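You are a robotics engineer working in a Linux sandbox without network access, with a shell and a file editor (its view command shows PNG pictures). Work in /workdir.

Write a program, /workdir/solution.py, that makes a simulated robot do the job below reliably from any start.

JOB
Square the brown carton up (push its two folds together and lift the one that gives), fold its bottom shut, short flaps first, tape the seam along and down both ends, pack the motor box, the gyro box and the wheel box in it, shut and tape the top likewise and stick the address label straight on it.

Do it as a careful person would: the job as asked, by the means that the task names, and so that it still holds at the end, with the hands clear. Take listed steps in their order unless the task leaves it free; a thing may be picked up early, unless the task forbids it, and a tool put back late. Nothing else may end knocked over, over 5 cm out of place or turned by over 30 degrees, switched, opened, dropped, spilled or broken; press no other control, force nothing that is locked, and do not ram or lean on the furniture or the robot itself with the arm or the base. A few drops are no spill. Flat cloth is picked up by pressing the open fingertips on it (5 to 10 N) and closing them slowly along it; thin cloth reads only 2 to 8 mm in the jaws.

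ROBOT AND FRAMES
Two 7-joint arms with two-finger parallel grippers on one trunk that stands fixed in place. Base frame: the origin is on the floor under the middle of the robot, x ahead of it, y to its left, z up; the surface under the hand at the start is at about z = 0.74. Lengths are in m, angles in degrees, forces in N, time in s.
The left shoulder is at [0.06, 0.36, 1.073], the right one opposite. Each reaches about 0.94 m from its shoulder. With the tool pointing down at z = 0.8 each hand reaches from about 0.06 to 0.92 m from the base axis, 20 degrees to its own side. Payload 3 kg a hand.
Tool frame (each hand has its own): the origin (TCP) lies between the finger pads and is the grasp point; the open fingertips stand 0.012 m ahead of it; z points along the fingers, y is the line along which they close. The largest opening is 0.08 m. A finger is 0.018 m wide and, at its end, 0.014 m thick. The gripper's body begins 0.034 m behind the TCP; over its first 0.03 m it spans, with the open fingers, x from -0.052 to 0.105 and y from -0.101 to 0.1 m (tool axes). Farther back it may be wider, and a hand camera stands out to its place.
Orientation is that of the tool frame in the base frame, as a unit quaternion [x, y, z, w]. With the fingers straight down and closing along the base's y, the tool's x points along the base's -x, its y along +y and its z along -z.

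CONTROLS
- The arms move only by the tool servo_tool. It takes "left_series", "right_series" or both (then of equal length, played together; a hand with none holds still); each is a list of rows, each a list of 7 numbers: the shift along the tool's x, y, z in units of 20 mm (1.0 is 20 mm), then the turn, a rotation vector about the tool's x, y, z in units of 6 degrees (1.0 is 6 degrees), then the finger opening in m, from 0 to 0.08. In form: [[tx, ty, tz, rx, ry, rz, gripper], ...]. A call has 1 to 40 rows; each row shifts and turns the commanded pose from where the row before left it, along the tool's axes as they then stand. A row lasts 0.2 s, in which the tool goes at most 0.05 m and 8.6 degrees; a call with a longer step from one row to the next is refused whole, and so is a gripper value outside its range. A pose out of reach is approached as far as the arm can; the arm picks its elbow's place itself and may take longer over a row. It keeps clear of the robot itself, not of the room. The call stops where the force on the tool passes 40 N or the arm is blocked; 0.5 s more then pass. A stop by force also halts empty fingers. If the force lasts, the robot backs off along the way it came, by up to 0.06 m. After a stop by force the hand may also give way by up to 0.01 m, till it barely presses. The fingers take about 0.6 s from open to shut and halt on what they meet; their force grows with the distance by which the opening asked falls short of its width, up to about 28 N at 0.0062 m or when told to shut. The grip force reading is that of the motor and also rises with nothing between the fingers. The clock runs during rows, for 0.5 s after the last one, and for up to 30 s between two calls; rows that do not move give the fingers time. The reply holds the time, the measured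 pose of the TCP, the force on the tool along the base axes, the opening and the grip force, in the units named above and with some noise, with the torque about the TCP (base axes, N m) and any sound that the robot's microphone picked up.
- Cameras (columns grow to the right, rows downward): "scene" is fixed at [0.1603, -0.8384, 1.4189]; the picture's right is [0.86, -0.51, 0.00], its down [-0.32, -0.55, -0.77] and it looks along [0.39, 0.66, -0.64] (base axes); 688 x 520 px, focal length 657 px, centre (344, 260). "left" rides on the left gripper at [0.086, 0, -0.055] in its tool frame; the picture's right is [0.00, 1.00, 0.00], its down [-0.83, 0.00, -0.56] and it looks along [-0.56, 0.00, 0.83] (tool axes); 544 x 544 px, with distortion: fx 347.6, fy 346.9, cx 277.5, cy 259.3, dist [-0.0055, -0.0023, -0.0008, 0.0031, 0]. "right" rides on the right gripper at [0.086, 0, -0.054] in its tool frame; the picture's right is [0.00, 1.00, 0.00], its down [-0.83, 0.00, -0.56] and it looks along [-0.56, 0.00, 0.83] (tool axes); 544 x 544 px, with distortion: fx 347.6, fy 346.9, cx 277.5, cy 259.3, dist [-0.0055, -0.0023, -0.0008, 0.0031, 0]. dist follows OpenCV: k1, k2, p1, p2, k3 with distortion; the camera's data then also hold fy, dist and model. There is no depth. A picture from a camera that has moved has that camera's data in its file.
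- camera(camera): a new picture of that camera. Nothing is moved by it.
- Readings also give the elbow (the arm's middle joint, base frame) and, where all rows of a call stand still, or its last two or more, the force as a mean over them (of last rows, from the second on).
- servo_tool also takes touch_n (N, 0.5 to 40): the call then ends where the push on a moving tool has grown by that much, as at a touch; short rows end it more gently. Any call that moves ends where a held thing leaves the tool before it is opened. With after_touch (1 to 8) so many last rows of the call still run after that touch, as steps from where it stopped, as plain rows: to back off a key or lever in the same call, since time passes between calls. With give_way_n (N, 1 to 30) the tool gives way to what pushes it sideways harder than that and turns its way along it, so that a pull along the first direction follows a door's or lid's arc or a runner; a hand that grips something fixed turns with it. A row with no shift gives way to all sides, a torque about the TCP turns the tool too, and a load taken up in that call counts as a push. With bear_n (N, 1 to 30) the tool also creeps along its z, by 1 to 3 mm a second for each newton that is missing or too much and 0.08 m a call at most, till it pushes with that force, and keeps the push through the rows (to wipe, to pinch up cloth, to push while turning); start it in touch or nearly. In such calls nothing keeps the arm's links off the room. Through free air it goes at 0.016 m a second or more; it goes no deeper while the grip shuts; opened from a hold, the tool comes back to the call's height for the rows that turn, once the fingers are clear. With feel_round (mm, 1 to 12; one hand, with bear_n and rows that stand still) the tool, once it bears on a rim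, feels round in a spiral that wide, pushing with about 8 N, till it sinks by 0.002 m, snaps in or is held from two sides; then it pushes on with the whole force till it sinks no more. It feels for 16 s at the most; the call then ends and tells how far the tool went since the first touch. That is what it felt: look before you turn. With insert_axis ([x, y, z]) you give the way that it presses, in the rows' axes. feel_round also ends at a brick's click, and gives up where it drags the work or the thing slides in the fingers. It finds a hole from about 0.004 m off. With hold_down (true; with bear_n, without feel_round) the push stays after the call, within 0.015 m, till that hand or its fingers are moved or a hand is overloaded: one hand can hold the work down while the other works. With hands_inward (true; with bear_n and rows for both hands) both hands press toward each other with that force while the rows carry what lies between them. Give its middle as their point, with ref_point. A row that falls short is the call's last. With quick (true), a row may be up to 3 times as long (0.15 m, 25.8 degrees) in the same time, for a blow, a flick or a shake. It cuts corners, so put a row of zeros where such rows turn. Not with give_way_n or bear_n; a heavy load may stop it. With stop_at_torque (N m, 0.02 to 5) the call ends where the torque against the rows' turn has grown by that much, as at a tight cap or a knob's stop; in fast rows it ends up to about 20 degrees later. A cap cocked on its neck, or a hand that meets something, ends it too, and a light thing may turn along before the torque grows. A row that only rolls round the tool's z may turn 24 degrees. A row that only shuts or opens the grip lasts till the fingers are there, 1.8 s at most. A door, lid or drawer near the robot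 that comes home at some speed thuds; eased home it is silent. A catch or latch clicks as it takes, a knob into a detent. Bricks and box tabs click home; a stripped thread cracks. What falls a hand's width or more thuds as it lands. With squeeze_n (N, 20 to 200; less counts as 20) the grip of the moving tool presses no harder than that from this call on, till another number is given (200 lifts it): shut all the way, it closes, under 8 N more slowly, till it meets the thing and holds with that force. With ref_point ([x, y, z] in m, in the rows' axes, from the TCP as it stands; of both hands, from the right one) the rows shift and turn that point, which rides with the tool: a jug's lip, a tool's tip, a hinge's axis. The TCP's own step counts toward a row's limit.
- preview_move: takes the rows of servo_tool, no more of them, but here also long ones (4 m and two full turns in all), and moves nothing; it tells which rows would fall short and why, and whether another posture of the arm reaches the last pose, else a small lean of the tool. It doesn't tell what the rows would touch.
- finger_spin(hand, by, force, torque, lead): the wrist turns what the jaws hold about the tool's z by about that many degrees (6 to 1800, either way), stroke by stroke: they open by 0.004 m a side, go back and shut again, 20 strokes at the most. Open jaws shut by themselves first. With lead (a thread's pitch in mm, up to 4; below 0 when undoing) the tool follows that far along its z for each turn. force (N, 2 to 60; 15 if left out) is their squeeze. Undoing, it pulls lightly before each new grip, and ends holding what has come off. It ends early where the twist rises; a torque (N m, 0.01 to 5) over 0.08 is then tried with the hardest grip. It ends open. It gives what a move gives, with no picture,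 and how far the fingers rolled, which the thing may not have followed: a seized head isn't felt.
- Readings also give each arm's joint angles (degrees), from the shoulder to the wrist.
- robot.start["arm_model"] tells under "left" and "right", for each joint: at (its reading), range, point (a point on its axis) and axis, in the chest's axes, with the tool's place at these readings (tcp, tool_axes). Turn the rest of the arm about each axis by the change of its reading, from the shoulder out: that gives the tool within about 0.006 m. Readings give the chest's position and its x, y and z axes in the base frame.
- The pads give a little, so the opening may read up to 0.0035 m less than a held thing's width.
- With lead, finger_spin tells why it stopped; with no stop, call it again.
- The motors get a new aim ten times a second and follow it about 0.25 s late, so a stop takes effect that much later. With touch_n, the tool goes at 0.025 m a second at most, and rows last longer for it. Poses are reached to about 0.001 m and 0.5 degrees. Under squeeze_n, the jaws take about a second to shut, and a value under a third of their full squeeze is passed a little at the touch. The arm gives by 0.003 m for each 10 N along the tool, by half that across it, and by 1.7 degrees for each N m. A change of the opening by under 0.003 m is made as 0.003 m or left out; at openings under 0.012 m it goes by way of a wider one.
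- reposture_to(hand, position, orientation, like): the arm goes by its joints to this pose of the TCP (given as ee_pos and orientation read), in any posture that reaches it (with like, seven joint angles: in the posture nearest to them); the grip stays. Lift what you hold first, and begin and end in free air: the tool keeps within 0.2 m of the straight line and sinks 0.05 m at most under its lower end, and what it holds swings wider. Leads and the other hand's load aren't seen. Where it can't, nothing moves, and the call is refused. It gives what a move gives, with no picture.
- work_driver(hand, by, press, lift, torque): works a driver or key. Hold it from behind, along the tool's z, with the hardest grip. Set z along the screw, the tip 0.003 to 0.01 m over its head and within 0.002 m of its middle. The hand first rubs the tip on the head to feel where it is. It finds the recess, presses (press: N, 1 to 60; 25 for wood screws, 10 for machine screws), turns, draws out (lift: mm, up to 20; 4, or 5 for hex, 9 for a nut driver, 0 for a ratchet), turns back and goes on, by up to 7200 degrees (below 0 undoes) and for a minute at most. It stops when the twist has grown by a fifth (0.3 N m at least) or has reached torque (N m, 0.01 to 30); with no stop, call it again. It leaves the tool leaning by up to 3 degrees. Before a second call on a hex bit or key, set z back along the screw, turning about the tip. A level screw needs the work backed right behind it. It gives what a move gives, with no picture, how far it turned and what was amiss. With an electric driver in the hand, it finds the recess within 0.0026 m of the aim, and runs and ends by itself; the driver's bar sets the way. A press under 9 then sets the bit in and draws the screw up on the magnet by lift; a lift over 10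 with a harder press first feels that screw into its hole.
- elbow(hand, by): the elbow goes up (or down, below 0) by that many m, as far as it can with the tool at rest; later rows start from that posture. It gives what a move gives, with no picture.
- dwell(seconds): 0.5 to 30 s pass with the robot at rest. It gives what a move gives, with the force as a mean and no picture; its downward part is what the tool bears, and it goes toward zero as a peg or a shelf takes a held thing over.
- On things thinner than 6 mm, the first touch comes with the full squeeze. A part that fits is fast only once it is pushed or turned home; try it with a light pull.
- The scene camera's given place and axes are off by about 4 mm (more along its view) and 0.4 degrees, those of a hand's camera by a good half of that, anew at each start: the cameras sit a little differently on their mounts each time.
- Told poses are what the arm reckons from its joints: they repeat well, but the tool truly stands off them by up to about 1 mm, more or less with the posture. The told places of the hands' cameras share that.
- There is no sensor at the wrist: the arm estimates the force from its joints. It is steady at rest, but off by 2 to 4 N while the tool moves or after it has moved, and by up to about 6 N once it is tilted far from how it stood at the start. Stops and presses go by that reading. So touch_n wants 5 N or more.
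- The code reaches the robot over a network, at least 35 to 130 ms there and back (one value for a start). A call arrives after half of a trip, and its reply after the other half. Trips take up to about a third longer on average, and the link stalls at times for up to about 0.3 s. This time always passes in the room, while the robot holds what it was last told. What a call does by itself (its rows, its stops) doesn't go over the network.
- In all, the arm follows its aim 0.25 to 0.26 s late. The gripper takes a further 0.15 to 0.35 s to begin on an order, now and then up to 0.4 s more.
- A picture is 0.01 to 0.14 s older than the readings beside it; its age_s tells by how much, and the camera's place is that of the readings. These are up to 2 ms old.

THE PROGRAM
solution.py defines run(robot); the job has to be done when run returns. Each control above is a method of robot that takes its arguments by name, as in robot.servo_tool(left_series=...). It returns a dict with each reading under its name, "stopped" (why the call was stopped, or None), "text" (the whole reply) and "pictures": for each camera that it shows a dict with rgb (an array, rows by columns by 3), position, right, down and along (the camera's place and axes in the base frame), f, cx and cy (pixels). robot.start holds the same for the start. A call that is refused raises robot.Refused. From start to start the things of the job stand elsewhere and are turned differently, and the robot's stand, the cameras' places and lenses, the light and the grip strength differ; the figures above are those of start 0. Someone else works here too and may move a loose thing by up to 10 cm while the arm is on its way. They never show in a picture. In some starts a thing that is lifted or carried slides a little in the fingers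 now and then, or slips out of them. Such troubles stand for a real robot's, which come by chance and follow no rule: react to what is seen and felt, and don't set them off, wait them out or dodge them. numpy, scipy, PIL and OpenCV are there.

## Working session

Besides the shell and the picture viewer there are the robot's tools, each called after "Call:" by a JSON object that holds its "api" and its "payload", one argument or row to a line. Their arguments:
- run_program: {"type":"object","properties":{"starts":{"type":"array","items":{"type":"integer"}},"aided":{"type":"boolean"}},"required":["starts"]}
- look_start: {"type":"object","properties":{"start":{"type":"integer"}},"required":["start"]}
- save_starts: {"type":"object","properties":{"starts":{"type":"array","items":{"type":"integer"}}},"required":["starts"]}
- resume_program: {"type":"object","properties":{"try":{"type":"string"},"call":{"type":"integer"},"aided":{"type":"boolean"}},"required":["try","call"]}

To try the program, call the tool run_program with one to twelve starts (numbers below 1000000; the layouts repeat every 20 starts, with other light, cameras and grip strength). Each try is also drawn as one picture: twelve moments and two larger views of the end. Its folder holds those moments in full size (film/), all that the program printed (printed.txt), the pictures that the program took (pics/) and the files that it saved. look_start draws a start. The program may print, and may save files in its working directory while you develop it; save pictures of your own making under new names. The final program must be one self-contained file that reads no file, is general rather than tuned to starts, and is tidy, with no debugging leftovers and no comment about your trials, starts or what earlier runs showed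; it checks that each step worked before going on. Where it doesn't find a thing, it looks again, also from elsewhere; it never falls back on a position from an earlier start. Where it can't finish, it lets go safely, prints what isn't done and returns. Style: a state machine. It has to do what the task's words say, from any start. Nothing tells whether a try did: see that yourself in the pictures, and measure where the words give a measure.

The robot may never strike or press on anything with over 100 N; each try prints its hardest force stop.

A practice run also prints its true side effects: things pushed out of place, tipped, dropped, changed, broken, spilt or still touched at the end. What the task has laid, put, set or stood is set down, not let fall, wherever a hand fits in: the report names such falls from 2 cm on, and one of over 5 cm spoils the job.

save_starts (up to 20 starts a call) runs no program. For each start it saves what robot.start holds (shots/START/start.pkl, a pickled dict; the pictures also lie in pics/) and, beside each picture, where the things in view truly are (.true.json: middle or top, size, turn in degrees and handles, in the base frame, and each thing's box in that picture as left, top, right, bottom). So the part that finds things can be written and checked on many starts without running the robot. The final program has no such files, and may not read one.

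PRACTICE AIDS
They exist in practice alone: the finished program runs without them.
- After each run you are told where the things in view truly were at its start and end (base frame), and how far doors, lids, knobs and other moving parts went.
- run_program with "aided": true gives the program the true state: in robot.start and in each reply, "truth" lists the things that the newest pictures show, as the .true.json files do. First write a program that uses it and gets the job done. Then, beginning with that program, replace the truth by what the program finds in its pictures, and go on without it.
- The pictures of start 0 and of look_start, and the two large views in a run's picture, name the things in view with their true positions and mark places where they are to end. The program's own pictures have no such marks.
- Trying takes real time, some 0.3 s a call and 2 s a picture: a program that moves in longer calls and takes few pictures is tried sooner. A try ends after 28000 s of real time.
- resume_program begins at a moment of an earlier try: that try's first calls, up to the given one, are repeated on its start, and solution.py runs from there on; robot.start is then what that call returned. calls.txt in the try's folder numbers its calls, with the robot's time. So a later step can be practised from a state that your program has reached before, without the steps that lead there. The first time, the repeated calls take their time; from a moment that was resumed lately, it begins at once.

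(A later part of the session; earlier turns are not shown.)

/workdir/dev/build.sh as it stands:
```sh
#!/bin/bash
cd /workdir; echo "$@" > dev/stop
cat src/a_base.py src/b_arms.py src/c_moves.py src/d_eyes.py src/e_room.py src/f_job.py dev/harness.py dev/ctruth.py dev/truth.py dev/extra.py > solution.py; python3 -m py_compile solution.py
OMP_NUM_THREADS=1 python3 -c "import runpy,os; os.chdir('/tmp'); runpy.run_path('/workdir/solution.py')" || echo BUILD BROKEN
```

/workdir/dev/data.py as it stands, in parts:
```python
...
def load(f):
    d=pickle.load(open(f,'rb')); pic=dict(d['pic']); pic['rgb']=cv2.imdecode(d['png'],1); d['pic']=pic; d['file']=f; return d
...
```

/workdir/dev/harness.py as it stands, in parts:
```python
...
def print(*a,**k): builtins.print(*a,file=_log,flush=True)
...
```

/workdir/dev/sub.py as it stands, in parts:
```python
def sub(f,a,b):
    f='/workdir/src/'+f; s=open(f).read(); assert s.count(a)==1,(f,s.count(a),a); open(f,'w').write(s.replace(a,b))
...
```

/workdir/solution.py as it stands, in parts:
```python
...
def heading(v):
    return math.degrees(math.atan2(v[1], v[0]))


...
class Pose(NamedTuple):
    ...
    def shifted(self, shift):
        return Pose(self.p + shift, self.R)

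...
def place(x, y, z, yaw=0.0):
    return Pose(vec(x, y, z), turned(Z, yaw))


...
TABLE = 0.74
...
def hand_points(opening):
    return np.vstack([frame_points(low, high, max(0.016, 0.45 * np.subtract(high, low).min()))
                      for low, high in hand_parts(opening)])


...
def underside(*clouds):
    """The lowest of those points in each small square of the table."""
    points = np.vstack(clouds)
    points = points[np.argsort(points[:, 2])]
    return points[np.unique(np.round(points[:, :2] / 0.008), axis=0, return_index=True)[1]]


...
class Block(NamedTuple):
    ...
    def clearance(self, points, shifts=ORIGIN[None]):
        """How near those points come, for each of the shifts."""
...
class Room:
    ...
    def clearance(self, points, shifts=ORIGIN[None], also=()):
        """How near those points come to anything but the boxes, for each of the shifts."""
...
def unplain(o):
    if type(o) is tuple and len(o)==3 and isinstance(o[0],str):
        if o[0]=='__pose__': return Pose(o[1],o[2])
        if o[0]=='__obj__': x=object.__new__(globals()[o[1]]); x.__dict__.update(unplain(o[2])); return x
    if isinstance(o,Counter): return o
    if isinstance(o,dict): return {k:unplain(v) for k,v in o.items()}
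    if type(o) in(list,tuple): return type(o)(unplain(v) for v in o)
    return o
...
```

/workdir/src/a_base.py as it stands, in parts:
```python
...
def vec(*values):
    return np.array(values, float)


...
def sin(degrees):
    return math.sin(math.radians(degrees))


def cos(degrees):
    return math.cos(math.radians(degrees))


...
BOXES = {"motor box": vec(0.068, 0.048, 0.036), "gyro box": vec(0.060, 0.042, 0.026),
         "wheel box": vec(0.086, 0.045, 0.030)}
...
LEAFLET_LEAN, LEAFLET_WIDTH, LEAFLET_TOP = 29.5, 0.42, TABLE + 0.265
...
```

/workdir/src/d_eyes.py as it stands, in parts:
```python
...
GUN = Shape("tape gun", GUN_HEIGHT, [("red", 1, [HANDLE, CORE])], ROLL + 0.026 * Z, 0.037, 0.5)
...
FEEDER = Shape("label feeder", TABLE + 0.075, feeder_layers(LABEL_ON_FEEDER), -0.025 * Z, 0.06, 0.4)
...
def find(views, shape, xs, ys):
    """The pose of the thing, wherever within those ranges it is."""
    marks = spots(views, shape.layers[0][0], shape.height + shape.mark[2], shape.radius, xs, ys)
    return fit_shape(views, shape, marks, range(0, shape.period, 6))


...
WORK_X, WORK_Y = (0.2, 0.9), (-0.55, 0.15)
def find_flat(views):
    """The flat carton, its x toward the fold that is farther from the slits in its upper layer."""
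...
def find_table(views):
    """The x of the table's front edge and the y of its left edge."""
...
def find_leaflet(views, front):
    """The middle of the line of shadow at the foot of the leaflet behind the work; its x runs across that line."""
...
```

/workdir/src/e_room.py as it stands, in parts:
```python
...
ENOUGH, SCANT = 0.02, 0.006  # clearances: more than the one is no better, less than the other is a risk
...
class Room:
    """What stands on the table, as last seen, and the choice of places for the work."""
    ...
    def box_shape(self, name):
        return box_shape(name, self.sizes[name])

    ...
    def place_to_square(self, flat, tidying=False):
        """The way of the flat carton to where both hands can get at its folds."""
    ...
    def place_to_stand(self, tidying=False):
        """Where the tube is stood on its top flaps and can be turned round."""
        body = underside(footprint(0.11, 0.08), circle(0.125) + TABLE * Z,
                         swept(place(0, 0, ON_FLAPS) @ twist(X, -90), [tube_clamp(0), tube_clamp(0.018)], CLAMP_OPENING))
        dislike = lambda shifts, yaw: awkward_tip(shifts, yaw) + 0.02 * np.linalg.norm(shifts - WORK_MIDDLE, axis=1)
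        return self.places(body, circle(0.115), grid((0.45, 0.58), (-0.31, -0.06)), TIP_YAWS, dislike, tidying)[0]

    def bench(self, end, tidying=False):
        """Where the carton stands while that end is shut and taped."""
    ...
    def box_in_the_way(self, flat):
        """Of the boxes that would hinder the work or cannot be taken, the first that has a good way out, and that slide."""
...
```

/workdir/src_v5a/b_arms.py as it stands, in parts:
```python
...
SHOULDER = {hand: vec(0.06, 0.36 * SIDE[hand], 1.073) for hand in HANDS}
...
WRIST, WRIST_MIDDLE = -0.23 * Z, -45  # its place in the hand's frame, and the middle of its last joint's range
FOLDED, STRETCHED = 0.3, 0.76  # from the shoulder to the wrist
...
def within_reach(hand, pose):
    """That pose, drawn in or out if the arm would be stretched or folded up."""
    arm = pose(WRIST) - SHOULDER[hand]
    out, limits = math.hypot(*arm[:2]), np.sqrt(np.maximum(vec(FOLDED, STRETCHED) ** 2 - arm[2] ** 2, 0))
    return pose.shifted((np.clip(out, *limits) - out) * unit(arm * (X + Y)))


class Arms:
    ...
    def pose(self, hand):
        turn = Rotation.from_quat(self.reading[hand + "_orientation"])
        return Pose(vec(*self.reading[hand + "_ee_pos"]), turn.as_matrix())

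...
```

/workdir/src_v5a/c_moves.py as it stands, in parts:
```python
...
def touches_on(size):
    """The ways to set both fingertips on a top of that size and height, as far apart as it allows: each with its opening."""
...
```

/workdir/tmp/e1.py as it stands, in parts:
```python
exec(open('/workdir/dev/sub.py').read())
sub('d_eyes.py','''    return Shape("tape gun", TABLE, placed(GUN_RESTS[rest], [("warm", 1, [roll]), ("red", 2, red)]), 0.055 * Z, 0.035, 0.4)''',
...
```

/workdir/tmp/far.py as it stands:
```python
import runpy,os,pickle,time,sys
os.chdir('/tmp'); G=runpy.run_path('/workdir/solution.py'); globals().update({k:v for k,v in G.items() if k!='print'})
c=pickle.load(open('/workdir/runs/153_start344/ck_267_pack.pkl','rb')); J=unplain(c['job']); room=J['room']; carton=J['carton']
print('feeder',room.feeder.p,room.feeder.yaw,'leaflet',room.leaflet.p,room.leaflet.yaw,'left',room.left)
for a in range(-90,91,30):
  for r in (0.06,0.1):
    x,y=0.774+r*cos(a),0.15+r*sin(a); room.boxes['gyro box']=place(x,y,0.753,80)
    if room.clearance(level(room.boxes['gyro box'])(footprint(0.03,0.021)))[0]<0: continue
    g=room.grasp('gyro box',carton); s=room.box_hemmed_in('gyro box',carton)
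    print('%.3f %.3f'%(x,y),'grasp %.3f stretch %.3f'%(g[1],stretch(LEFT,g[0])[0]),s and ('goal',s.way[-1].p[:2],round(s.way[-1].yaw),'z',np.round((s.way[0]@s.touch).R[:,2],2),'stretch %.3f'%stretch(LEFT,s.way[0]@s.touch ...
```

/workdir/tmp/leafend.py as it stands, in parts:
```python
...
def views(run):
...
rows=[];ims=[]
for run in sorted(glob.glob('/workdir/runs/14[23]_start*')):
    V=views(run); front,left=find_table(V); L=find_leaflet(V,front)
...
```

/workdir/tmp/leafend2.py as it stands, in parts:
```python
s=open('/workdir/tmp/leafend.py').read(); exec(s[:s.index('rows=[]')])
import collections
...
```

```bash
cd /workdir; OMP_NUM_THREADS=1 python3 tmp/far.py
cat > tmp/cmp.py <<'P'
s=open('/workdir/tmp/leafend.py').read(); exec(s[:s.index('rows=[]')])
import time
new=Room.off_leaflet
def old(self,points,shifts):
    facing = self.leaflet.R @ vec(-cos(LEAFLET_LEAN), 0, sin(LEAFLET_LEAN))
    return ((points[points[:, 2] < LEAFLET_TOP + ENOUGH] - self.leaflet.p) @ facing).min(initial=1) + shifts @ facing
fp=lambda p:'%.2f,%.2f,%.0f'%(*p.p[:2],p.yaw)
for run in sorted(glob.glob('/workdir/runs/14[23]_start*')):
    V=views(run); front,left=find_table(V); flat=find_flat(V)
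    room=Room(front,left,find_leaflet(V,front),find(V,GUN,WORK_X,(-0.7,-0.2)),find(V,FEEDER,WORK_X,(-0.25,0.35)),{n:find(V,box_shape(n,z),WORK_X,(-0.3,0.35)) for n,z in BOXES.items()})
    res=[]
    for f in (old,new):
        Room.off_leaflet=f; t=time.time(); b=room.box_in_the_way(flat)
        res.append((' '.join([fp(([flat]+room.place_to_square(flat,True).way)[-1]),fp(room.place_to_stand(True).way[0]),fp(room.bench('bottom',True).way[0]),fp(room.bench('top',True).way[0]),'%s %s'%(b[0],fp(b[1].way[-1])) if b else '-']),time.time()-t))
    print(int(run[-3:])%20,'same' if res[0][0]==res[1][0] else '\n  '+res[0][0]+'\n  '+res[1][0],'%.1f %.1f'%(res[0][1],res[1][1]),flush=True)
P
OMP_NUM_THREADS=1 python3 tmp/cmp.py
```

```text
feeder [0.7767 0.0067 0.815 ] -23.11021253512035 leaflet [ 0.8797 -0.1823  0.74  ] 2.0999999999999837 left 0.21499999999999986
0.804 0.098 grasp -0.036 stretch 0.030 ('goal', array([0.784, 0.138]), 80, 'z', array([-0.05, -0.3 , -0.95]), 'stretch 0.024', 'merit -0.059')
0.826 0.120 grasp -0.025 stretch 0.044 ('goal', array([0.786, 0.15 ]), 80, 'z', array([ 0.11, -0.29, -0.95]), 'stretch 0.008', 'merit -0.010')
0.861 0.100 grasp -0.065 stretch 0.083 ('goal', array([0.7806, 0.14  ]), 80, 'z', array([-0.05, -0.3 , -0.95]), 'stretch 0.078', 'merit -0.241')
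0.834 0.150 grasp -0.025 stretch 0.044 ('goal', array([0.784, 0.15 ]), 80, 'z', array([ 0.11, -0.29, -0.95]), 'stretch 0.009', 'merit 0.037')
0.874 0.150 grasp -0.063 stretch 0.083 ('goal', array([0.804, 0.17 ]), 35, 'z', array([ 0.3 , -0.05, -0.95]), 'stretch 0.018', 'merit -0.060')
0.826 0.180 grasp -0.010 stretch 0.030 ('goal', array([0.786, 0.16 ]), 80, 'z', array([ 0.11, -0.29, -0.95]), 'stretch 0.000', 'merit 0.037')
0.861 0.200 grasp -0.040 stretch 0.060 ('goal', array([0.7806, 0.15  ]), 65, 'z', array([ 0.24, -0.2 , -0.95]), 'stretch 0.003', 'merit 0.034')
0.804 0.202 grasp 0.016 stretch 0.004 None
0.824 0.237 grasp 0.002 stretch 0.018 ('goal', array([0.784 , 0.1566]), 80, 'z', array([ 0.11, -0.29, -0.95]), 'stretch 0.000', 'merit 0.034')
0.774 0.210 grasp 0.020 stretch 0.000 None
0.774 0.250 grasp 0.020 stretch 0.000 NoneTraceback (most recent call last):
  File "/workdir/tmp/cmp.py", line 9, in <module>
    V=views(run); front,left=find_table(V); flat=find_flat(V)
                                                 ~~~~~~~~~^^^
  File "/workdir/solution.py", line 973, in find_flat
    flat = find(views, FLAT, WORK_X, WORK_Y)
  File "/workdir/solution.py", line 941, in find
    return fit_shape(views, shape, marks, range(0, shape.period, 6))
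  File "/workdir/solution.py", line 2360, in g
    print('   %d %s'%(SPY[0].n,report(r,T,*a)))
                      ^^^^^^^^
AttributeError: 'NoneType' object has no attribute 'n'
```

```bash
cd /workdir; grep -n "def touches_on" -A22 src/*.py; grep -n "WRIST\b\|FOLDED\|STRETCHED" src/*.py; grep -n "def within_reach" -A14 src/*.py; grep -n "def hand_parts" -A14 src/*.py
```

```text
src/c_moves.py:135:def touches_on(size):
src/c_moves.py-136-    """The ways to set both fingertips on a top of that size and height, as far apart as it allows: each with its opening."""
src/c_moves.py-137-    top = (TABLE + size[2]) * Z
src/c_moves.py-138-    for spin in range(0, 360, 30):
src/c_moves.py-139-        room = min((size[0] - 0.018) / max(abs(sin(spin)), 0.1), (size[1] - 0.018) / max(abs(cos(spin)), 0.1))
src/c_moves.py-140-        for touch in (put(0.012 * Z, top, DOWN), put(NEAR_EDGE, top, leaning(X, 18, -X))):
src/c_moves.py-141-            yield twist(Z, spin) @ touch, room - 0.014
src/c_moves.py-142-
src/c_moves.py-143-
src/c_moves.py-144-def in_carton(end, height):
src/c_moves.py-145-    """A hand between the short flaps, toward that end (1 is far, -1 near), its camera toward the other."""
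src/c_moves.py-146-    return Pose(vec(0.029 * end, 0, height), axes(-Z, -end * X))
src/c_moves.py-147-
src/c_moves.py-148-
src/c_moves.py-149-def across_seam(rise):
src/c_moves.py-150-    """The left fingertips on both long flaps, near the robot's end, the wrist away from the right arm."""
src/c_moves.py-151-    push = vec(cos(50), -sin(50), 0)
src/c_moves.py-152-    return put(NEAR_EDGE, vec(-0.06, 0, LID + rise), leaning(push, 30, -push))
src/c_moves.py-153-
src/c_moves.py-154-
src/c_moves.py-155-def across_far_end(rise):
src/c_moves.py-156-    """The right fingertips on both long flaps alike, so that they don't turn the carton."""
src/c_moves.py-157-    return put(NEAR_EDGE, vec(0.07, 0, LID + rise), leaning(-X, 30, -X))
src/b_arms.py:8:WRIST, WRIST_MIDDLE = -0.23 * Z, -45  # its place in the hand's frame, and the middle of its last joint's range
src/b_arms.py:9:FOLDED, STRETCHED = 0.3, 0.76  # from the shoulder to the wrist
src/b_arms.py:46:    arm = pose(WRIST) - SHOULDER[hand]
src/b_arms.py:47:    out, limits = math.hypot(*arm[:2]), np.sqrt(np.maximum(vec(FOLDED, STRETCHED) ** 2 - arm[2] ** 2, 0))
src/e_room.py:347:    return np.maximum(np.linalg.norm(pose(WRIST) + shifts - SHOULDER[hand], axis=1) - STRETCHED, 0)
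src/b_arms.py:44:def within_reach(hand, pose):
src/b_arms.py-45-    """That pose, drawn in or out if the arm would be stretched or folded up."""
src/b_arms.py-46-    arm = pose(WRIST) - SHOULDER[hand]
src/b_arms.py-47-    out, limits = math.hypot(*arm[:2]), np.sqrt(np.maximum(vec(FOLDED, STRETCHED) ** 2 - arm[2] ** 2, 0))
src/b_arms.py-48-    return pose.shifted((np.clip(out, *limits) - out) * unit(arm * (X + Y)))
src/b_arms.py-49-
src/b_arms.py-50-
src/b_arms.py-51-class Arms:
src/b_arms.py-52-    """Moves the hands through poses given in the base frame."""
src/b_arms.py-53-
src/b_arms.py-54-    def __init__(self, robot):
src/b_arms.py-55-        self.robot = robot
src/b_arms.py-56-        self.reading = robot.start
src/b_arms.py-57-        self.aim = {hand: self.pose(hand) for hand in HANDS}
src/b_arms.py-58-        self.opening = {hand: float(np.clip(self.gap(hand), 0, 0.08)) for hand in HANDS}
src/b_arms.py:19:def hand_parts(opening):
src/b_arms.py-20-    """Boxes that outline a hand: fingers, palm, motor, camera and wrist."""
src/b_arms.py-21-    return [((-0.009, opening / 2, -0.034), (0.009, opening / 2 + 0.015, 0.012)),
src/b_arms.py-22-            ((-0.009, -opening / 2 - 0.015, -0.034), (0.009, -opening / 2, 0.012)),
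src/b_arms.py-23-            ((-0.019, -0.102, -0.15), (0.019, 0.102, -0.036)),
src/b_arms.py-24-            ((-0.052, -0.016, -0.078), (-0.026, 0.016, -0.034)),
src/b_arms.py-25-            ((0.067, -0.013, -0.075), (0.105, 0.013, -0.036)),
src/b_arms.py-26-            ((-0.042, -0.042, -0.26), (0.042, 0.042, -0.1))]
src/b_arms.py-27-
src/b_arms.py-28-
src/b_arms.py-29-def lean_and_spin(R):
src/b_arms.py-30-    """Splits an orientation into a lean from the vertical and a spin from DOWN."""
src/b_arms.py-31-    axis = np.cross(-Z, R[:, 2])
src/b_arms.py-32-    size = np.linalg.norm(axis)
src/b_arms.py-33-    lean = axis / size * math.atan2(size, -R[2, 2]) if size > 1e-9 else ORIGIN
```

```bash
cd /workdir; bash dev/final.sh; OMP_NUM_THREADS=1 python3 tmp/cmp.py
```

```text
unused: []
2248 lines; longest 125 ; over 130: 0
11 same 5.1 5.0
12 same 5.5 5.7
13 same 6.9 7.5
14 same 3.8 4.0
15 
  0.44,-0.17,-37 0.50,-0.19,-98 0.51,-0.16,15 0.47,-0.15,15 motor box 0.33,0.08,18
  0.44,-0.17,-37 0.51,-0.19,-98 0.51,-0.16,15 0.47,-0.15,15 motor box 0.33,0.08,18 7.7 7.3
16 same 7.4 7.8
17 same 7.5 7.2
18 same 3.0 3.3
19 same 7.2 7.4
0 same 5.8 5.9
1 same 5.4 5.7
2 same 5.3 5.5
3 same 5.8 6.3
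4 same 6.5 6.3
5 same 5.1 5.2
6 same 4.9 5.0
7 same 4.5 4.7
8 same 5.0 5.3
9 same 4.9 5.2
10 same 8.3 7.9
```

```bash
cd /workdir; bash dev/build.sh take_label; cat dev/hint; sed -n 1,200p dev/harness.py | head -120
```

```text
153_start344/ck_267_pack.pkl

# ================= dev harness
import pickle, glob, builtins, sys, os, traceback, time as _time
np.set_printoptions(suppress=True,linewidth=200,precision=4)
_log=open('log.txt','w')
def print(*a,**k): builtins.print(*a,file=_log,flush=True)
class Spy:
    def __init__(s,r): s.r=r; s.start=r.start; s.n=0; s.state=''; s.T={}
    def __getattr__(s,k):
        f=getattr(s.r,k)
        if not callable(f) or k in('preview_move','Refused'): return f
        def g(*a,**kw):
            s.n+=1; r=f(*a,**kw); s.reply=r
            if k=='camera':
                T={t['name'].replace('brown carton','C').strip():t for t in r.get('truth',[]) if 'centre' in t}
                pic=r['pictures'][kw['camera']]
                if getattr(s,'keep',True):
                    os.makedirs('data',exist_ok=True)
                    c=kw['camera']; A=s.job.arms; s.T.update(T); s.last=T
                    pickle.dump(dict(T=T,state=s.state,cam=c,hand=tuple(A.pose(c)) if c in HANDS else None,gap=A.gap(c) if c in HANDS else 0,err=s.job.mount_errors.get(c),white=s.job.whites.get(c),carton=tuple(s.job.carton or ()),pic={k:v for k,v in pic.items() if k!='rgb'},png=cv2.imencode('.png',pic['rgb'])[1]),open('data/%03d_%s_%s.pkl'%(s.n,s.state,kw['camera']),'wb'))
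            else:
                extra=[l for l in r['text'].split('\n') if ('out of reach' in l or 'itself' in l)]
                odd=[l for l in r['text'].split('\n') if l.strip() and not re.match(r'(time_s|left_|right_|chest |(left|right) joints allow|stopped|heard|stops so far)',l) and l not in extra]
                if odd:
                    fr=[f.name+':'+str(f.lineno) for f in traceback.extract_stack() if hasattr(Job,f.name) and f.name not in('run','step')]
                    print('   ODD',s.n,k,'>'.join(fr),' | '.join(odd)[:260])
                    if any('lean' in l or 'struck' in l for l in odd): joints(s.job)
                if r['stopped'] and 'changed by' not in r['stopped']: print('   STOP',s.n,r['stopped'][:300])
                snd=[r[k] for k in r if 'heard' in k and r[k] and (VERB or str(r[k]).replace('rip','').strip(', '))]
                if snd and getattr(s,'sounds',True): print('   SOUND',s.n,snd)
                if extra: print('   NOTE',s.n,str(extra)[:300])
            return r
        return g
def tline(T):
    s=''
    for n,t in sorted(T.items()):
        if n.startswith('C ') and 'now' in t and abs(t['now'])>1.6 and n not in('C back wall',) and not(n=='C right wall' and 'C left wall' in T): s+=' %s=%g'%(''.join(w[0] for w in n.split()[1:]),t['now'])
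    if 'C' in T: s+=' | C %s yaw %s tilt %s'%(T['C']['centre'],T['C']['yaw'],T['C']['tilt'])
    return s
def peek(job,*cams,tag=''):
    L=job.arms.reading; f=lambda v,n:' '.join('%.*f'%(n,x) for x in v); T={}
    job.robot.keep=False
    for c in (cams or ('left','right')):
        if c: T.update({t['name'].replace('brown carton','C').strip():t for t in job.robot.camera(camera=c).get('truth',[]) if 'centre' in t})
    job.robot.keep=True
    print('  %d t=%.0f %s'%(job.robot.n,L['time_s'],tag),*['%s[%s] F[%s] g%.1f j4=%.0f|'%(h[0],f(L[h+'_ee_pos'],3),f(L[h+'_ft_force'],0),1000*L[h+'_finger_gap'],L[h+'_joint angles'][3]) for h in HANDS],*[L[k] for k in L if 'heard' in k],tline(T))
    return T
def joints(job):
    L=job.arms.reading
    for h in HANDS: print('     ',h[0],np.round(L[h+'_joint angles']).astype(int),'elbow',np.round(L[h+'_elbow'],2))
def plain(o):
    if isinstance(o,Pose): return ('__pose__',o.p,o.R)
    if isinstance(o,Counter): return o
    if isinstance(o,dict): return {k:plain(v) for k,v in o.items()}
    if type(o) in(list,tuple): return type(o)(plain(v) for v in o)
    if type(o).__name__ in('Room',): return ('__obj__',type(o).__name__,plain(o.__dict__))
    return o
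def unplain(o):
    if type(o) is tuple and len(o)==3 and isinstance(o[0],str):
        if o[0]=='__pose__': return Pose(o[1],o[2])
        if o[0]=='__obj__': x=object.__new__(globals()[o[1]]); x.__dict__.update(unplain(o[2])); return x
    if isinstance(o,Counter): return o
    if isinstance(o,dict): return {k:unplain(v) for k,v in o.items()}
    if type(o) in(list,tuple): return type(o)(unplain(v) for v in o)
    return o
def mark(job,name):
    L=job.arms.reading
    job.arms.dwell(0.5); L=job.arms.reading
    pickle.dump(dict(t=L['time_s'],p=np.r_[L['left_ee_pos'],L['right_ee_pos']],state=name,n=job.robot.n,
        job=plain({k:v for k,v in job.__dict__.items() if k not in('robot','arms') and not callable(v) or isinstance(v,Pose)}),arms=plain(dict(aim=job.arms.aim,opening=job.arms.opening))),open('ck_%03d_%s.pkl'%(job.robot.n,name),'wb'))
    print('==',name,'call',job.robot.n,'t=%.0f'%L['time_s']); job.robot.state=name
def resume(job):
    st=job.robot.start
    if st['time_s']==0: return None
    key=np.r_[st['left_ee_pos'],st['right_ee_pos']]
    hint=open('/workdir/dev/hint').read().strip() if os.path.exists('/workdir/dev/hint') else ''
    for f in sorted(glob.glob('/workdir/runs/%s'%hint if hint else '/workdir/runs/*/ck_*_*.pkl'),reverse=True):
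        c=pickle.load(open(f,'rb'))
        if hint: print('dt',c['t']-st['time_s'],c['p']-key)
        if hint or 'job' in c and abs(c['t']-st['time_s'])<0.35 and np.abs(c['p']-key).max()<0.0015:
            job.__dict__.update(unplain(c['job'])); job.arms.__dict__.update(unplain(c['arms'])); job.robot.n=c['n']; print('resumed',f); job.robot.state=c['state']
            if job.room: job.room.__dict__.setdefault('sizes',dict(BOXES)); job.room.__dict__.setdefault('gun_away',c['state'] in('tape','put_gun_back'))
            if 'stacks' not in c['job']: job.stacks[-1]=sum(BOXES[n][2] for n in('motor box','gyro box') if 'pack the '+n in job.done)
            return getattr(job,c['state'])
    raise RuntimeError('no checkpoint')
```

Call:
{"api": "resume_program", "payload": {
  "try": "153_start344",
  "call": 267,
  "aided": true
}}

```text
start 344: the program ran to its end; ended at 946 s after 220 calls; force stops 0; side effects: none; picture: runs/159_start344/film.png
truly, at the start (base frame, m): brown carton middle [0.567, -0.225, 0.742], turned 3.0 degrees; motor box middle [0.533, 0.113, 0.758], turned 100.0 degrees; brown carton inside top [0.569, -0.263, 0.811], turned 3.0 degrees; gyro box middle [0.774, 0.15, 0.753], turned 80.0 degrees; wheel box middle [0.549, -0.043, 0.755], turned -82.0 degrees; address label middle [0.743, 0.023, 0.815], turned -113.0 degrees; brown carton left bottom flap middle [0.543, -0.301, 0.748], turned to 0.0 degrees (shut 90.0, open 0.0); brown carton front bottom flap middle [0.571, -0.304, 0.742], turned to 0.0 degrees (shut 90.0, open 0.0); brown carton left wall middle [0.539, -0.226, 0.748], turned to 2.0 degrees (shut 90.0, open 0.0); red tape gun middle [0.668, -0.449, 0.769], turned 16.0 degrees; brown carton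 back bottom flap middle [0.706, -0.297, 0.75], turned to 0.0 degrees (shut 90.0, open 0.0); brown carton left top flap middle [0.535, -0.151, 0.748], turned to 0.0 degrees (shut 90.0, open 0.0); brown carton front top flap middle [0.563, -0.146, 0.742], turned to 0.0 degrees (shut 90.0, open 0.0); brown carton back wall middle [0.702, -0.218, 0.75], turned to 178.0 degrees (shut 90.0, open 0.0); new propeller middle [0.599, -0.61, 0.765], turned 0.0 degrees; label feeder middle [0.778, 0.008, 0.777], turned -113.0 degrees
truly, at the end (base frame, m): brown carton middle [0.534, -0.102, 0.786], turned 12.0 degrees; motor box middle [0.516, -0.182, 0.765], turned 13.0 degrees; brown carton inside top [0.549, -0.17, 0.748], turned 12.0 degrees; gyro box middle [0.874, 0.131, 0.753], turned 79.0 degrees; wheel box middle [0.628, 0.065, 0.755], turned -66.0 degrees; address label middle [0.81, 0.013, 0.815], turned -138.0 degrees; new propeller middle [0.599, -0.61, 0.765], turned 0.0 degrees; brown carton back top flap middle [0.575, -0.261, 0.854], turned to -47.8 degrees (shut 90.0, open 0.0); thick washer middle [0.504, -0.702, 0.751], turned 90.0 degrees; brown carton left top flap middle [0.457, -0.189, 0.862], turned to -0.0 degrees (shut 90.0, open 0.0); brown carton front top flap middle [0.529, -0.077, 0.854], turned to -47.9 degrees (shut 90.0, open 0.0); red tape gun middle [0.664, -0.449, 0.769], turned 16.0 degrees; knurled nut middle [0.504, -0.754, 0.753], turned 90.0 degrees; brown carton back wall middle [0.57, -0.236, 0.786], turned to 92.9 degrees (shut 90.0, open 0.0); spinner cone middle [0.504, -0.814, 0.771], turned 90.0 degrees; brown carton left wall middle [0.457, -0.189, 0.786], turned to 87.1 degrees (shut 90.0, open 0.0)
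truly, parts that move: brown carton left bottom flap turns from 90 (shut) to 0 (open) degrees: 0 at the start, 0 to 90 on the way, 90 at the end; brown carton front bottom flap turns from 90 (shut) to 0 (open) degrees: 0 at the start, 0 to 90.3 on the way, 90.3 at the end; brown carton left wall turns from 90 (shut) to 0 (open) degrees: 2 at the start, 2 to 87.1 on the way, 87.1 at the end; brown carton back bottom flap turns from 90 (shut) to 0 (open) degrees: 0 at the start, 0 to 90 on the way, 90 at the end; brown carton left top flap turns from 90 (shut) to 0 (open) degrees: 0 at the start, 0 to 0 on the way, -0 at the end; brown carton front top flap turns from 90 (shut) to 0 (open) degrees: 0 at the start, -47.9 to 0 on the way, -47.9 at the end; brown carton back wall turns from 90 (shut) to 0 (open) degrees: 178 at the start, 92.9 to 178 on the way, 92.9 at the end; brown carton back top flap turns from 90 (shut) to 0 (open) degrees: -47.8 at the start, -47.8 to -47.8 on the way, -47.8 at the end
```

```bash
cd /workdir; cut -c1-260 runs/159_start344/log.txt | head -70
```

```text
dt 0.0 [ 0.     -0.0001  0.      0.0003 -0.0001  0.    ]
resumed /workdir/runs/153_start344/ck_267_pack.pkl
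   272 gyro box at 0.774 0.150 80 err  -0.4   0.1  -0.2 q0.80
  277 t=597  l[0.818 0.142 0.801] F[1 -1 -1] g24.5 j4=83| r[0.440 -0.520 1.080] F[-2 -0 1] g80.0 j4=142|  btf=-47.8 fbf=90.3 rbf=90 rw=87.1 | C [0.534, -0.102, 0.786] yaw 12.0 tilt 90
#### pushed {'name': 'gyro box', 'centre': [0.774, 0.15, 0.753], 'size': [0.06, 0.042, 0.026], 'yaw': 80.0, 'tilt': 0, 'foot_top_z': [0.74, 0.766]}
   282 carton at 0.553 -0.170 12 flaps 0 -2 -49 -47 (0 -0 -48 -48) err   1.1  -1.6   0.2 sh 87.1 q0.84
   287 gyro box at 0.874 0.131 79 err  -0.2  -0.3  -0.1 q0.78
   shift gyro box [(array([0.8743, 0.1307]), 79), (array([0.7843, 0.1507]), 64)] z [ 0.1003 -0.2923 -0.9511] 0.013712812921102041 -0.14651270501326344
   NOTE 288 ['left hand out of reach, approached as far as the arm can: row 11 (row 11: the arm is stretched; short by 0.021 m and 7.0 degrees)']
   NOTE 290 ['left hand out of reach, approached as far as the arm can: row 12 (row 12: the arm is stretched; short by 0.026 m and 4.0 degrees)']
pack: the left hand fell short
  293 t=630  l[0.851 0.133 1.041] F[0 -1 -3] g13.9 j4=26| r[0.440 -0.520 1.080] F[-0 0 -0] g80.0 j4=142|  btf=-47.8 ftf=-47.9 rw=87.1 | C [0.534, -0.102, 0.786] yaw 12.0 tilt 90
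      l [ 11  63   5  26  10  81 -55] elbow [0.37 0.29 1.14]
      r [-14 -24  -8 142  -4  62 -20] elbow [ 0.   -0.36  1.4 ]
== find_box call 294 t=631
   299 carton at 0.553 -0.170 12 flaps 0 -4 -49 -47 (0 -0 -48 -48) err   0.9  -1.3   0.3 sh 87.1 q0.84
   304 fit_shape: the gyro box was not found q0.84
   316 carton at 0.555 -0.171 12 flaps 4 -2 -51 -47 (0 -0 -48 -48) err   2.8  -2.6   0.0 sh 87.1 q0.69
   316 gyro box at 0.856 0.129 70 votes 1101 q0.43
   316 gyro box at 0.867 0.130 86 votes 1569 q0.57
   316 gyro box at 0.874 0.131 85 votes 1584 q0.55
   326 gyro box at 0.858 0.131 59 votes 2523 q0.51
   326 gyro box at 0.868 0.132 79 votes 3749 q0.73
   326 gyro box at 0.874 0.132 78 votes 3784 q0.72
   FOUND 2 [0.8743 0.1316 0.753 ] 78 true [0.874, 0.131, 0.753] 79.0 0
== pack call 327 t=679
   332 carton at 0.553 -0.170 12 flaps 0 -2 -49 -47 (0 -0 -48 -48) err   1.0  -1.4   0.2 sh 87.1 q0.84
   336 gyro box at 0.874 0.131 80 err   0.4  -0.3   0.6 q0.79
   shift gyro box [(array([0.8743, 0.1313]), 80), (array([0.7843, 0.1513]), 65)] z [ 0.1038 -0.2911 -0.9511] 0.013712812921102041 -0.14450754144105304
   NOTE 337 ['left hand out of reach, approached as far as the arm can: row 10 (row 10: the arm is stretched; short by 0.021 m and 7.0 degrees)']
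   NOTE 339 ['left hand out of reach, approached as far as the arm can: row 12 (row 12: the arm is stretched; short by 0.025 m and 4.0 degrees)']
pack: the left hand fell short
  342 t=711  l[0.852 0.133 1.042] F[1 -2 -2] g13.9 j4=26| r[0.440 -0.520 1.080] F[-1 -0 1] g80.0 j4=142|  btf=-47.8 ftf=-47.9 rw=87.1 | C [0.534, -0.102, 0.786] yaw 12.0 tilt 90
      l [ 11  63   6  26   9  81 -54] elbow [0.37 0.29 1.14]
      r [-22 -24   0 142   0  62 -23] elbow [ 0.01 -0.34  1.4 ]
== find_box call 343 t=712
   348 carton at 0.553 -0.170 12 flaps 0 -4 -49 -47 (0 -0 -48 -48) err   0.8  -1.4   0.3 sh 87.1 q0.84
   353 fit_shape: the gyro box was not found q0.84
   364 carton at 0.553 -0.169 12 flaps 2 0 -39 -49 (0 -0 -48 -48) err   0.5  -0.6  -0.1 sh 87.1 q0.71
   364 gyro box at 0.860 0.131 63 votes 1046 q0.28
   364 gyro box at 0.868 0.131 84 votes 1620 q0.38
   364 gyro box at 0.875 0.131 85 votes 1607 q0.35
   374 gyro box at 0.859 0.132 60 votes 2494 q0.50
   374 gyro box at 0.867 0.132 80 votes 3723 q0.72
   374 gyro box at 0.875 0.131 81 votes 3757 q0.72
   FOUND 2 [0.8746 0.1315 0.753 ] 81 true [0.874, 0.131, 0.753] 79.0 0
== pack call 375 t=759
   380 carton at 0.553 -0.169 12 flaps 0 -2 -49 -49 (0 -0 -48 -48) err   1.4  -0.2  -0.2 sh 87.1 q0.84
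   384 gyro box at 0.875 0.131 79 err  -0.1  -0.7  -0.1 q0.79
   shift gyro box [(array([0.8747, 0.1307]), 79), (array([0.7847, 0.1507]), 64)] z [ 0.1003 -0.2923 -0.9511] 0.013712812921102041 -0.14776429629942
   NOTE 385 ['left hand out of reach, approached as far as the arm can: row 10 (row 10: the arm is stretched; short by 0.006 m and 2.0 degrees)']
   NOTE 387 ['left hand out of reach, approached as far as the arm can: row 12 (row 12: the arm is stretched; short by 0.027 m and 4.0 degrees)']
pack: the left hand fell short
  390 t=789  l[0.851 0.133 1.043] F[-1 -2 -1] g13.9 j4=25| r[0.440 -0.521 1.080] F[-0 -0 0] g80.0 j4=142|  btf=-47.8 ftf=-47.9 rw=87.1 | C [0.534, -0.102, 0.786] yaw 12.0 tilt 90
      l [ 11  64   5  25   9  82 -54] elbow [0.37 0.29 1.14]
      r [-16 -24  -6 142  -3  62 -20] elbow [ 0.   -0.35  1.4 ]
== find_box call 391 t=790
   396 carton at 0.553 -0.169 12 flaps 0 -2 -49 -49 (0 -0 -48 -48) err   1.0  -0.2  -0.0 sh 87.1 q0.84
   400 fit_shape: the gyro box was not found q0.84
   412 carton at 0.553 -0.170 12 flaps 2 -2 -49 -49 (0 -0 -48 -48) err   1.1  -0.8  -0.1 sh 87.1 q0.68
   412 gyro box at 0.856 0.127 73 votes 1097 q0.43
   412 gyro box at 0.868 0.131 82 votes 1558 q0.59
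   412 gyro box at 0.874 0.131 85 votes 1589 q0.59
   422 gyro box at 0.858 0.132 63 votes 2467 q0.50
   422 gyro box at 0.867 0.132 80 votes 3733 q0.72
   422 gyro box at 0.874 0.131 80 votes 3779 q0.73
   FOUND 2 [0.8744 0.1313 0.753 ] 80 true [0.874, 0.131, 0.753] 79.0 0
== pack call 423 t=838
   428 carton at 0.553 -0.169 12 flaps 0 -2 -49 -49 (0 -0 -48 -48) err   1.3  -0.2  -0.1 sh 87.1 q0.83
   432 gyro box at 0.874 0.131 79 err   0.2   0.2  -0.2 q0.78
```

```bash
cd /workdir; sed -n 1,242p src/b_arms.py
```

```text
# ---------------------------------------------------------------- the arms

HANDS = LEFT, RIGHT = "left", "right"
SIDE = {LEFT: 1, RIGHT: -1}
SHOULDER = {hand: vec(0.06, 0.36 * SIDE[hand], 1.073) for hand in HANDS}
DOWN = axes(-Z, -X)
WRIST, WRIST_MIDDLE = -0.23 * Z, -45  # its place in the hand's frame, and the middle of its last joint's range
FOLDED, STRETCHED = 0.3, 0.76  # from the shoulder to the wrist
CLEAR_HEIGHT = 1.04
PARK = {LEFT: Pose(vec(0.44, 0.24, 1.08), DOWN), RIGHT: Pose(vec(0.44, -0.52, 1.08), DOWN)}
PARK_JOINTS = {LEFT: [18, -25, 0, 145, 0, 60, 18], RIGHT: [-23, -23, 0, 143, 0, 60, -23]}
ELBOW_OUT = [-45, 55, 75, 96, -40, 80, -78]  # of the right arm, so that the left hand can work beside its forearm
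WRIST_ACROSS = [45, 0, 0, 140, 115, 30, -135]  # of the left arm, so that its hand can point to the right
POINTING_AHEAD = ([30, 25, 0, 125, 0, -10, -75], [-10, 30, 35, 120, -120, 30, 30],  # postures of the left arm
                  [-35, 50, 62, 115, -135, 30, 10], [-65, 70, 75, 135, -145, 40, -10])


def hand_parts(opening):
    """Boxes that outline a hand: fingers, palm, motor, camera and wrist."""
    return [((-0.009, opening / 2, -0.034), (0.009, opening / 2 + 0.015, 0.012)),
            ((-0.009, -opening / 2 - 0.015, -0.034), (0.009, -opening / 2, 0.012)),
            ((-0.019, -0.102, -0.15), (0.019, 0.102, -0.036)),
            ((-0.052, -0.016, -0.078), (-0.026, 0.016, -0.034)),
            ((0.067, -0.013, -0.075), (0.105, 0.013, -0.036)),
            ((-0.042, -0.042, -0.26), (0.042, 0.042, -0.1))]


def lean_and_spin(R):
    """Splits an orientation into a lean from the vertical and a spin from DOWN."""
    axis = np.cross(-Z, R[:, 2])
    size = np.linalg.norm(axis)
    lean = axis / size * math.atan2(size, -R[2, 2]) if size > 1e-9 else ORIGIN
    return lean, heading(-cv2.Rodrigues(-lean)[0] @ R[:, 0])


def wrist_angle(hand, pose, near=WRIST_MIDDLE):
    """About what the last joint reads at that pose, and the spin that goes with it."""
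    bearing = heading(pose.p - SHOULDER[hand])
    angle = near + wrap(SIDE[hand] * (lean_and_spin(pose.R)[1] - bearing) - near)
    return angle, bearing + SIDE[hand] * angle


def within_reach(hand, pose):
    """That pose, drawn in or out if the arm would be stretched or folded up."""
    arm = pose(WRIST) - SHOULDER[hand]
    out, limits = math.hypot(*arm[:2]), np.sqrt(np.maximum(vec(FOLDED, STRETCHED) ** 2 - arm[2] ** 2, 0))
    return pose.shifted((np.clip(out, *limits) - out) * unit(arm * (X + Y)))


class Arms:
    """Moves the hands through poses given in the base frame."""

    def __init__(self, robot):
        self.robot = robot
        self.reading = robot.start
        self.aim = {hand: self.pose(hand) for hand in HANDS}
        self.opening = {hand: float(np.clip(self.gap(hand), 0, 0.08)) for hand in HANDS}
        self.heard = ""
        self.trail = []

    def pose(self, hand):
        turn = Rotation.from_quat(self.reading[hand + "_orientation"])
        return Pose(vec(*self.reading[hand + "_ee_pos"]), turn.as_matrix())

    def gap(self, hand):
        return self.reading[hand + "_finger_gap"]

    def holds(self, hand):
        """Whether the shut fingers are kept apart by something thick."""
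        return self.opening[hand] == 0 and self.gap(hand) > 0.012

    def squeeze(self):
        """By how much a thing between the hands keeps them farther apart than they were told to be."""
        return np.linalg.norm(self.pose(LEFT).p - self.pose(RIGHT).p) - np.linalg.norm(self.aim[LEFT].p - self.aim[RIGHT].p)

    def order(self, control, **arguments):
        try:
            self.reading = getattr(self.robot, control)(**arguments)
        except self.robot.Refused as refusal:
            raise Trouble(f"the robot refused: {refusal}") from None
        self.heard += " ".join(str(value) for key, value in self.reading.items() if "heard" in key)

    def dwell(self, seconds):
        self.order("dwell", seconds=seconds)

    def settle(self, hands=HANDS):
        """Takes the measured poses for the commanded ones."""
        for hand in hands:
            self.aim[hand] = self.pose(hand)

    def rows(self, hand, poses):
        rows, last = [], self.aim[hand]
        for pose in poses:
            step = last.inverse() @ pose
            turn = Rotation.from_matrix(step.R).as_rotvec(degrees=True)
            rows.append([*map(float, step.p / 0.02), *map(float, turn / 6), self.opening[hand]])
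            last = pose
        return rows

    def play(self, paths, **options):
        """One row for each pose. Tells whether a touch that was asked for ended it."""
        count = len(next(iter(paths.values())))
        for first in range(0, count, 40):
            part = {hand: path[first:first + 40] for hand, path in paths.items()}
            holding = [hand for hand in part if self.holds(hand)]
            self.order("servo_tool", **{hand + "_series": self.rows(hand, path) for hand, path in part.items()}, **options)
            stopped = self.reading["stopped"] or ""
            row = re.search(r"row (\d+)", stopped)
            gone = int(row[1]) - 1 if row else 40
            self.trail.append(({hand: [self.aim[hand], *path[:gone]] for hand, path in part.items()}, dict(self.opening)))
            self.aim.update({hand: path[-1] for hand, path in part.items()})
            touched = "touch_n" in options and "force on the tool" in stopped
            short = [hand for hand in part if hand + " hand out of reach" in self.reading["text"]]
            if stopped or short:
                self.settle(HANDS if stopped and "changed by" not in stopped else part)
            if "left the tool" in stopped:
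                self.dwell(1.5)
            expect(all(map(self.holds, holding)), "a thing has slipped out of the fingers", Lost)
            if touched:
                return True
            expect(not stopped, "a move was " + stopped.split(";")[0].split(" (the")[0])
            if short:
                raise OutOfReach(short[0])
        return False

    def move(self, ways, opening=None, step=0.04, turn=8, **options):
        """Straight lines from pose to pose; with two hands, their poses are reached together."""
        if opening is not None:
            self.opening.update({hand: float(opening) for hand in ways})
        paths = {hand: [] for hand in ways}
        now = {hand: self.aim[hand] for hand in ways}
        for goals in zip(*ways.values()):
            goals = dict(zip(ways, goals))
            size = max(max(np.linalg.norm(goal.p - now[hand].p) / step, goal.angle_to(now[hand]) / turn)
                       for hand, goal in goals.items())
            for hand, goal in goals.items():
                paths[hand] += [now[hand].blend(goal, share) for share in span(0, 1, 1 / max(size, 1))]
            now = goals
        return self.play(paths, **options)

    def persist(self, ways, tries=3, step=0.04, **options):
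        """Like move, but after a jolt has stopped the hands they go on from where they are, more slowly."""
        try:
            self.move(ways, step=step, **options)
        except Trouble as trouble:
            if isinstance(trouble, Lost) or tries == 1:
                raise
            behind = np.sum([[np.linalg.norm(pose.p - self.aim[hand].p) for pose in way] for hand, way in ways.items()], 0)
            rest = {hand: way[behind.argmin():] for hand, way in ways.items()}
            self.persist(rest, tries - 1, min(step / 2, 0.004), **options)

    def shift(self, hands, by, **options):
        return self.move({hand: [self.aim[hand].shifted(by)] for hand in hands}, **options)

    def grip(self, hand, opening, **options):
        self.opening[hand] = float(opening)
        self.order("servo_tool", **{hand + "_series": self.rows(hand, [self.aim[hand]])}, **options)
        self.trail.append(({hand: [self.aim[hand]]}, dict(self.opening)))

    def set_down(self, hands):
        """Lowers what those hands hold till it touches, and lets it go."""
        for hand in filter(self.holds, hands):
            self.shift([hand], (TABLE + 0.014 - self.aim[hand].p[2]) * Z, touch_n=6)
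            self.grip(hand, min(self.gap(hand) + 0.02, 0.08))

    @contextmanager
    def undone_on_trouble(self):
        """If something goes wrong within, the hands go back the way they came, and so put back what they hold."""
        self.trail = []
        try:
            yield
        except Lost:
            raise
        except Trouble:
            for ways, openings in self.trail[::-1]:
                for hand in ways:
                    if self.opening[hand] != openings[hand]:
                        self.grip(hand, openings[hand])
                with suppress(OutOfReach):
                    self.move({hand: way[::-1] for hand, way in ways.items()}, step=0.02, turn=8.5)
            raise

    def flight(self, hand, goal, height):
        """Up, over and down, turning the way that the wrist allows."""
        start = self.aim[hand]
        spins = (wrist_angle(hand, start, self.reading[hand + "_joint angles"][6])[1],
                 wrist_angle(hand, goal)[1])
        leans = lean_and_spin(start.R)[0], lean_and_spin(goal.R)[0]
        ends = [pose.shifted(Z * max(0, height - pose.p[2])) for pose in (start, goal)]
        size = max(np.linalg.norm(ends[1].p - ends[0].p) / 0.045,
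                   math.hypot(spins[1] - spins[0], math.degrees(np.linalg.norm(leans[1] - leans[0]))) / 7.5)
        over = [Pose(ends[0].p + share * (ends[1].p - ends[0].p),
                     cv2.Rodrigues(leans[0] + share * (leans[1] - leans[0]))[0]
                     @ turned(Z, spins[0] + share * (spins[1] - spins[0])) @ DOWN)
                for share in span(0, 1, 1 / max(size, 1))]
        return [ends[0]], over, [goal]

    def fly(self, goals, opening, height):
        ways = {hand: [] for hand in goals}
        for legs in zip(*(self.flight(hand, goal, height) for hand, goal in goals.items())):
            count = max(map(len, legs))
            for hand, leg in zip(goals, legs):
                ways[hand] += leg + leg[-1:] * (count - len(leg))
        pace = 0.55 if any(map(self.holds, goals)) else 1
        self.move(ways, opening=opening, step=0.048 * pace, turn=8.4 * pace)

    def travel(self, goals, opening=None, height=CLEAR_HEIGHT):
        """Takes hands through free air, above that height; an arm that falls short draws back and starts anew."""
        try:
            self.fly(goals, opening, height)
        except OutOfReach as short:
            hand, = short.args
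            if "other arm" in self.reading["text"]:
                self.shift([hand], 0.1 * SIDE[hand] * Y)
            else:
                self.reposture(hand, PARK[hand], PARK_JOINTS[hand])
            self.fly(goals, opening, height)

    def reposture(self, hand, pose, joints):
        """Takes a hand to that pose, with the arm's joints about at those angles."""
        self.order("reposture_to", hand=hand, position=pose.p.tolist(), like=joints,
                   orientation=Rotation.from_matrix(pose.R).as_quat().tolist())
        if self.reading["stopped"]:
            self.settle()
            raise Trouble(f"the {hand} arm was stopped while it changed its posture")
        self.aim[hand] = pose

    def begin(self, hand, way, postures):
        """Takes a hand to the start of that way, in the first of those postures from which the arm can follow it."""
        for joints in postures:
            self.reposture(hand, way[0], joints)
            if "every row is in reach" in self.robot.preview_move(**{hand + "_series": self.rows(hand, way[1:])})["text"]:
                return
        raise OutOfReach(hand)

    def park(self, hands=HANDS):
        """Takes the hands out of the way, and elbows that have wandered back to their usual places."""
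        self.travel({hand: PARK[hand] for hand in hands})
        for hand in hands:
            if np.abs(vec(*self.reading[hand + "_joint angles"]) - PARK_JOINTS[hand]).max() > 15:
                self.reposture(hand, PARK[hand], PARK_JOINTS[hand])
```

```bash
cd /workdir; python3 - <<'P'
exec(open('/workdir/dev/sub.py').read())
sub('b_arms.py','FOLDED, STRETCHED = 0.3, 0.76  # from the shoulder to the wrist','FOLDED, STRETCHED, FULL_REACH = 0.3, 0.76, 0.795  # from the shoulder to the wrist')
sub('b_arms.py','def within_reach(hand, pose):','def within_reach(hand, pose, least=FOLDED, most=STRETCHED):')
sub('b_arms.py','vec(FOLDED, STRETCHED) ** 2','vec(least, most) ** 2')
sub('b_arms.py','ends = [pose.shifted(Z * max(0, height - pose.p[2])) for pose in (start, goal)]','ends = [within_reach(hand, pose.shifted(Z * max(0, height - pose.p[2])), 0, FULL_REACH) for pose in (start, goal)]')
P
cat > tmp/far2.py <<'P'
import runpy,os,pickle,time,sys
os.chdir('/tmp'); G=runpy.run_path('/workdir/solution.py'); globals().update({k:v for k,v in G.items() if k!='print'})
c=pickle.load(open('/workdir/runs/153_start344/ck_267_pack.pkl','rb')); J=unplain(c['job']); room=J['room']; carton=J['carton']; room.leaflet=place(0.88,-0.213,TABLE,2.1)
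size=room.sizes['gyro box']
for x,y in ((0.874,0.131),(0.867,0.14),(0.861,0.10),(0.84,0.11),(0.804,0.098)):
    box=place(x,y,0,80); out=''
    for touch,opening in touches_on(size):
        h=box@touch; cl=room.clearance(underside(h(hand_points(opening))))[0]; r=np.linalg.norm(h(WRIST)-SHOULDER[LEFT])
        if h.R[2,2]>-0.99 and r<0.82: out+=' [%d r%.3f c%.3f]'%(heading(h.R[:,2]),r,cl)
    print(x,y,out)
P
bash dev/build.sh take_label; OMP_NUM_THREADS=1 python3 tmp/far2.py; grep -n "NEAR_EDGE" src/c_moves.py | head -3; grep -n "def put\b" -A6 src/*.py;  grep -n "def leaning" -A6 src/*.py
```

```text
0.874 0.131  [-70 r0.812 c0.015] [-40 r0.789 c-0.001] [-10 r0.783 c-0.008] [20 r0.796 c0.005]
0.867 0.14  [-70 r0.803 c0.020] [-40 r0.780 c0.001] [-10 r0.774 c-0.007] [20 r0.787 c0.008] [49 r0.814 c-0.010]
0.861 0.1  [-70 r0.806 c-0.002] [-40 r0.785 c-0.008] [-10 r0.780 c-0.008] [20 r0.794 c-0.023]
0.84 0.11  [-100 r0.816 c0.018] [-70 r0.784 c-0.001] [-40 r0.762 c-0.008] [-10 r0.757 c-0.008] [20 r0.771 c-0.014] [49 r0.800 c-0.035]
0.804 0.098  [80 r0.806 c-0.035] [-130 r0.818 c0.005] [-100 r0.784 c0.008] [-70 r0.752 c0.001] [-40 r0.731 c-0.010] [-10 r0.727 c-0.008] [20 r0.743 c-0.009] [49 r0.772 c-0.031]
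5:NEAR_EDGE, FAR_EDGE = vec(0.009, 0, 0.012), vec(-0.009, 0, 0.012)  # of the fingertips, as from the camera
30:    return put(NEAR_EDGE, vec(x, 0, z), leaning(-X, 20, -X))
75:            RIGHT: put(NEAR_EDGE, vec(reach, 0, 0.044 + rise), turned(X, -20) @ leaning(-X, 22, -X))}
src/a_base.py:116:def put(own, point, R):
src/a_base.py-117-    """The pose with orientation R whose own point lies at point."""
src/a_base.py-118-    return Pose(point - R @ own, R)
src/a_base.py-119-
src/a_base.py-120-
src/a_base.py-121-# ---------------------------------------------------------------- the things
src/a_base.py-122-
src/c_moves.py:15:def leaning(push, degrees, camera):
src/c_moves.py-16-    """Fingers down and tipped toward push; camera tells the side on which the camera rides."""
src/c_moves.py-17-    return axes(push * sin(degrees) - Z * cos(degrees), camera)
src/c_moves.py-18-
src/c_moves.py-19-
src/c_moves.py-20-def at(frame, beats):
src/c_moves.py-21-    """Turns a list of {hand: pose in that frame} into {hand: list of poses in the base frame}."""
```

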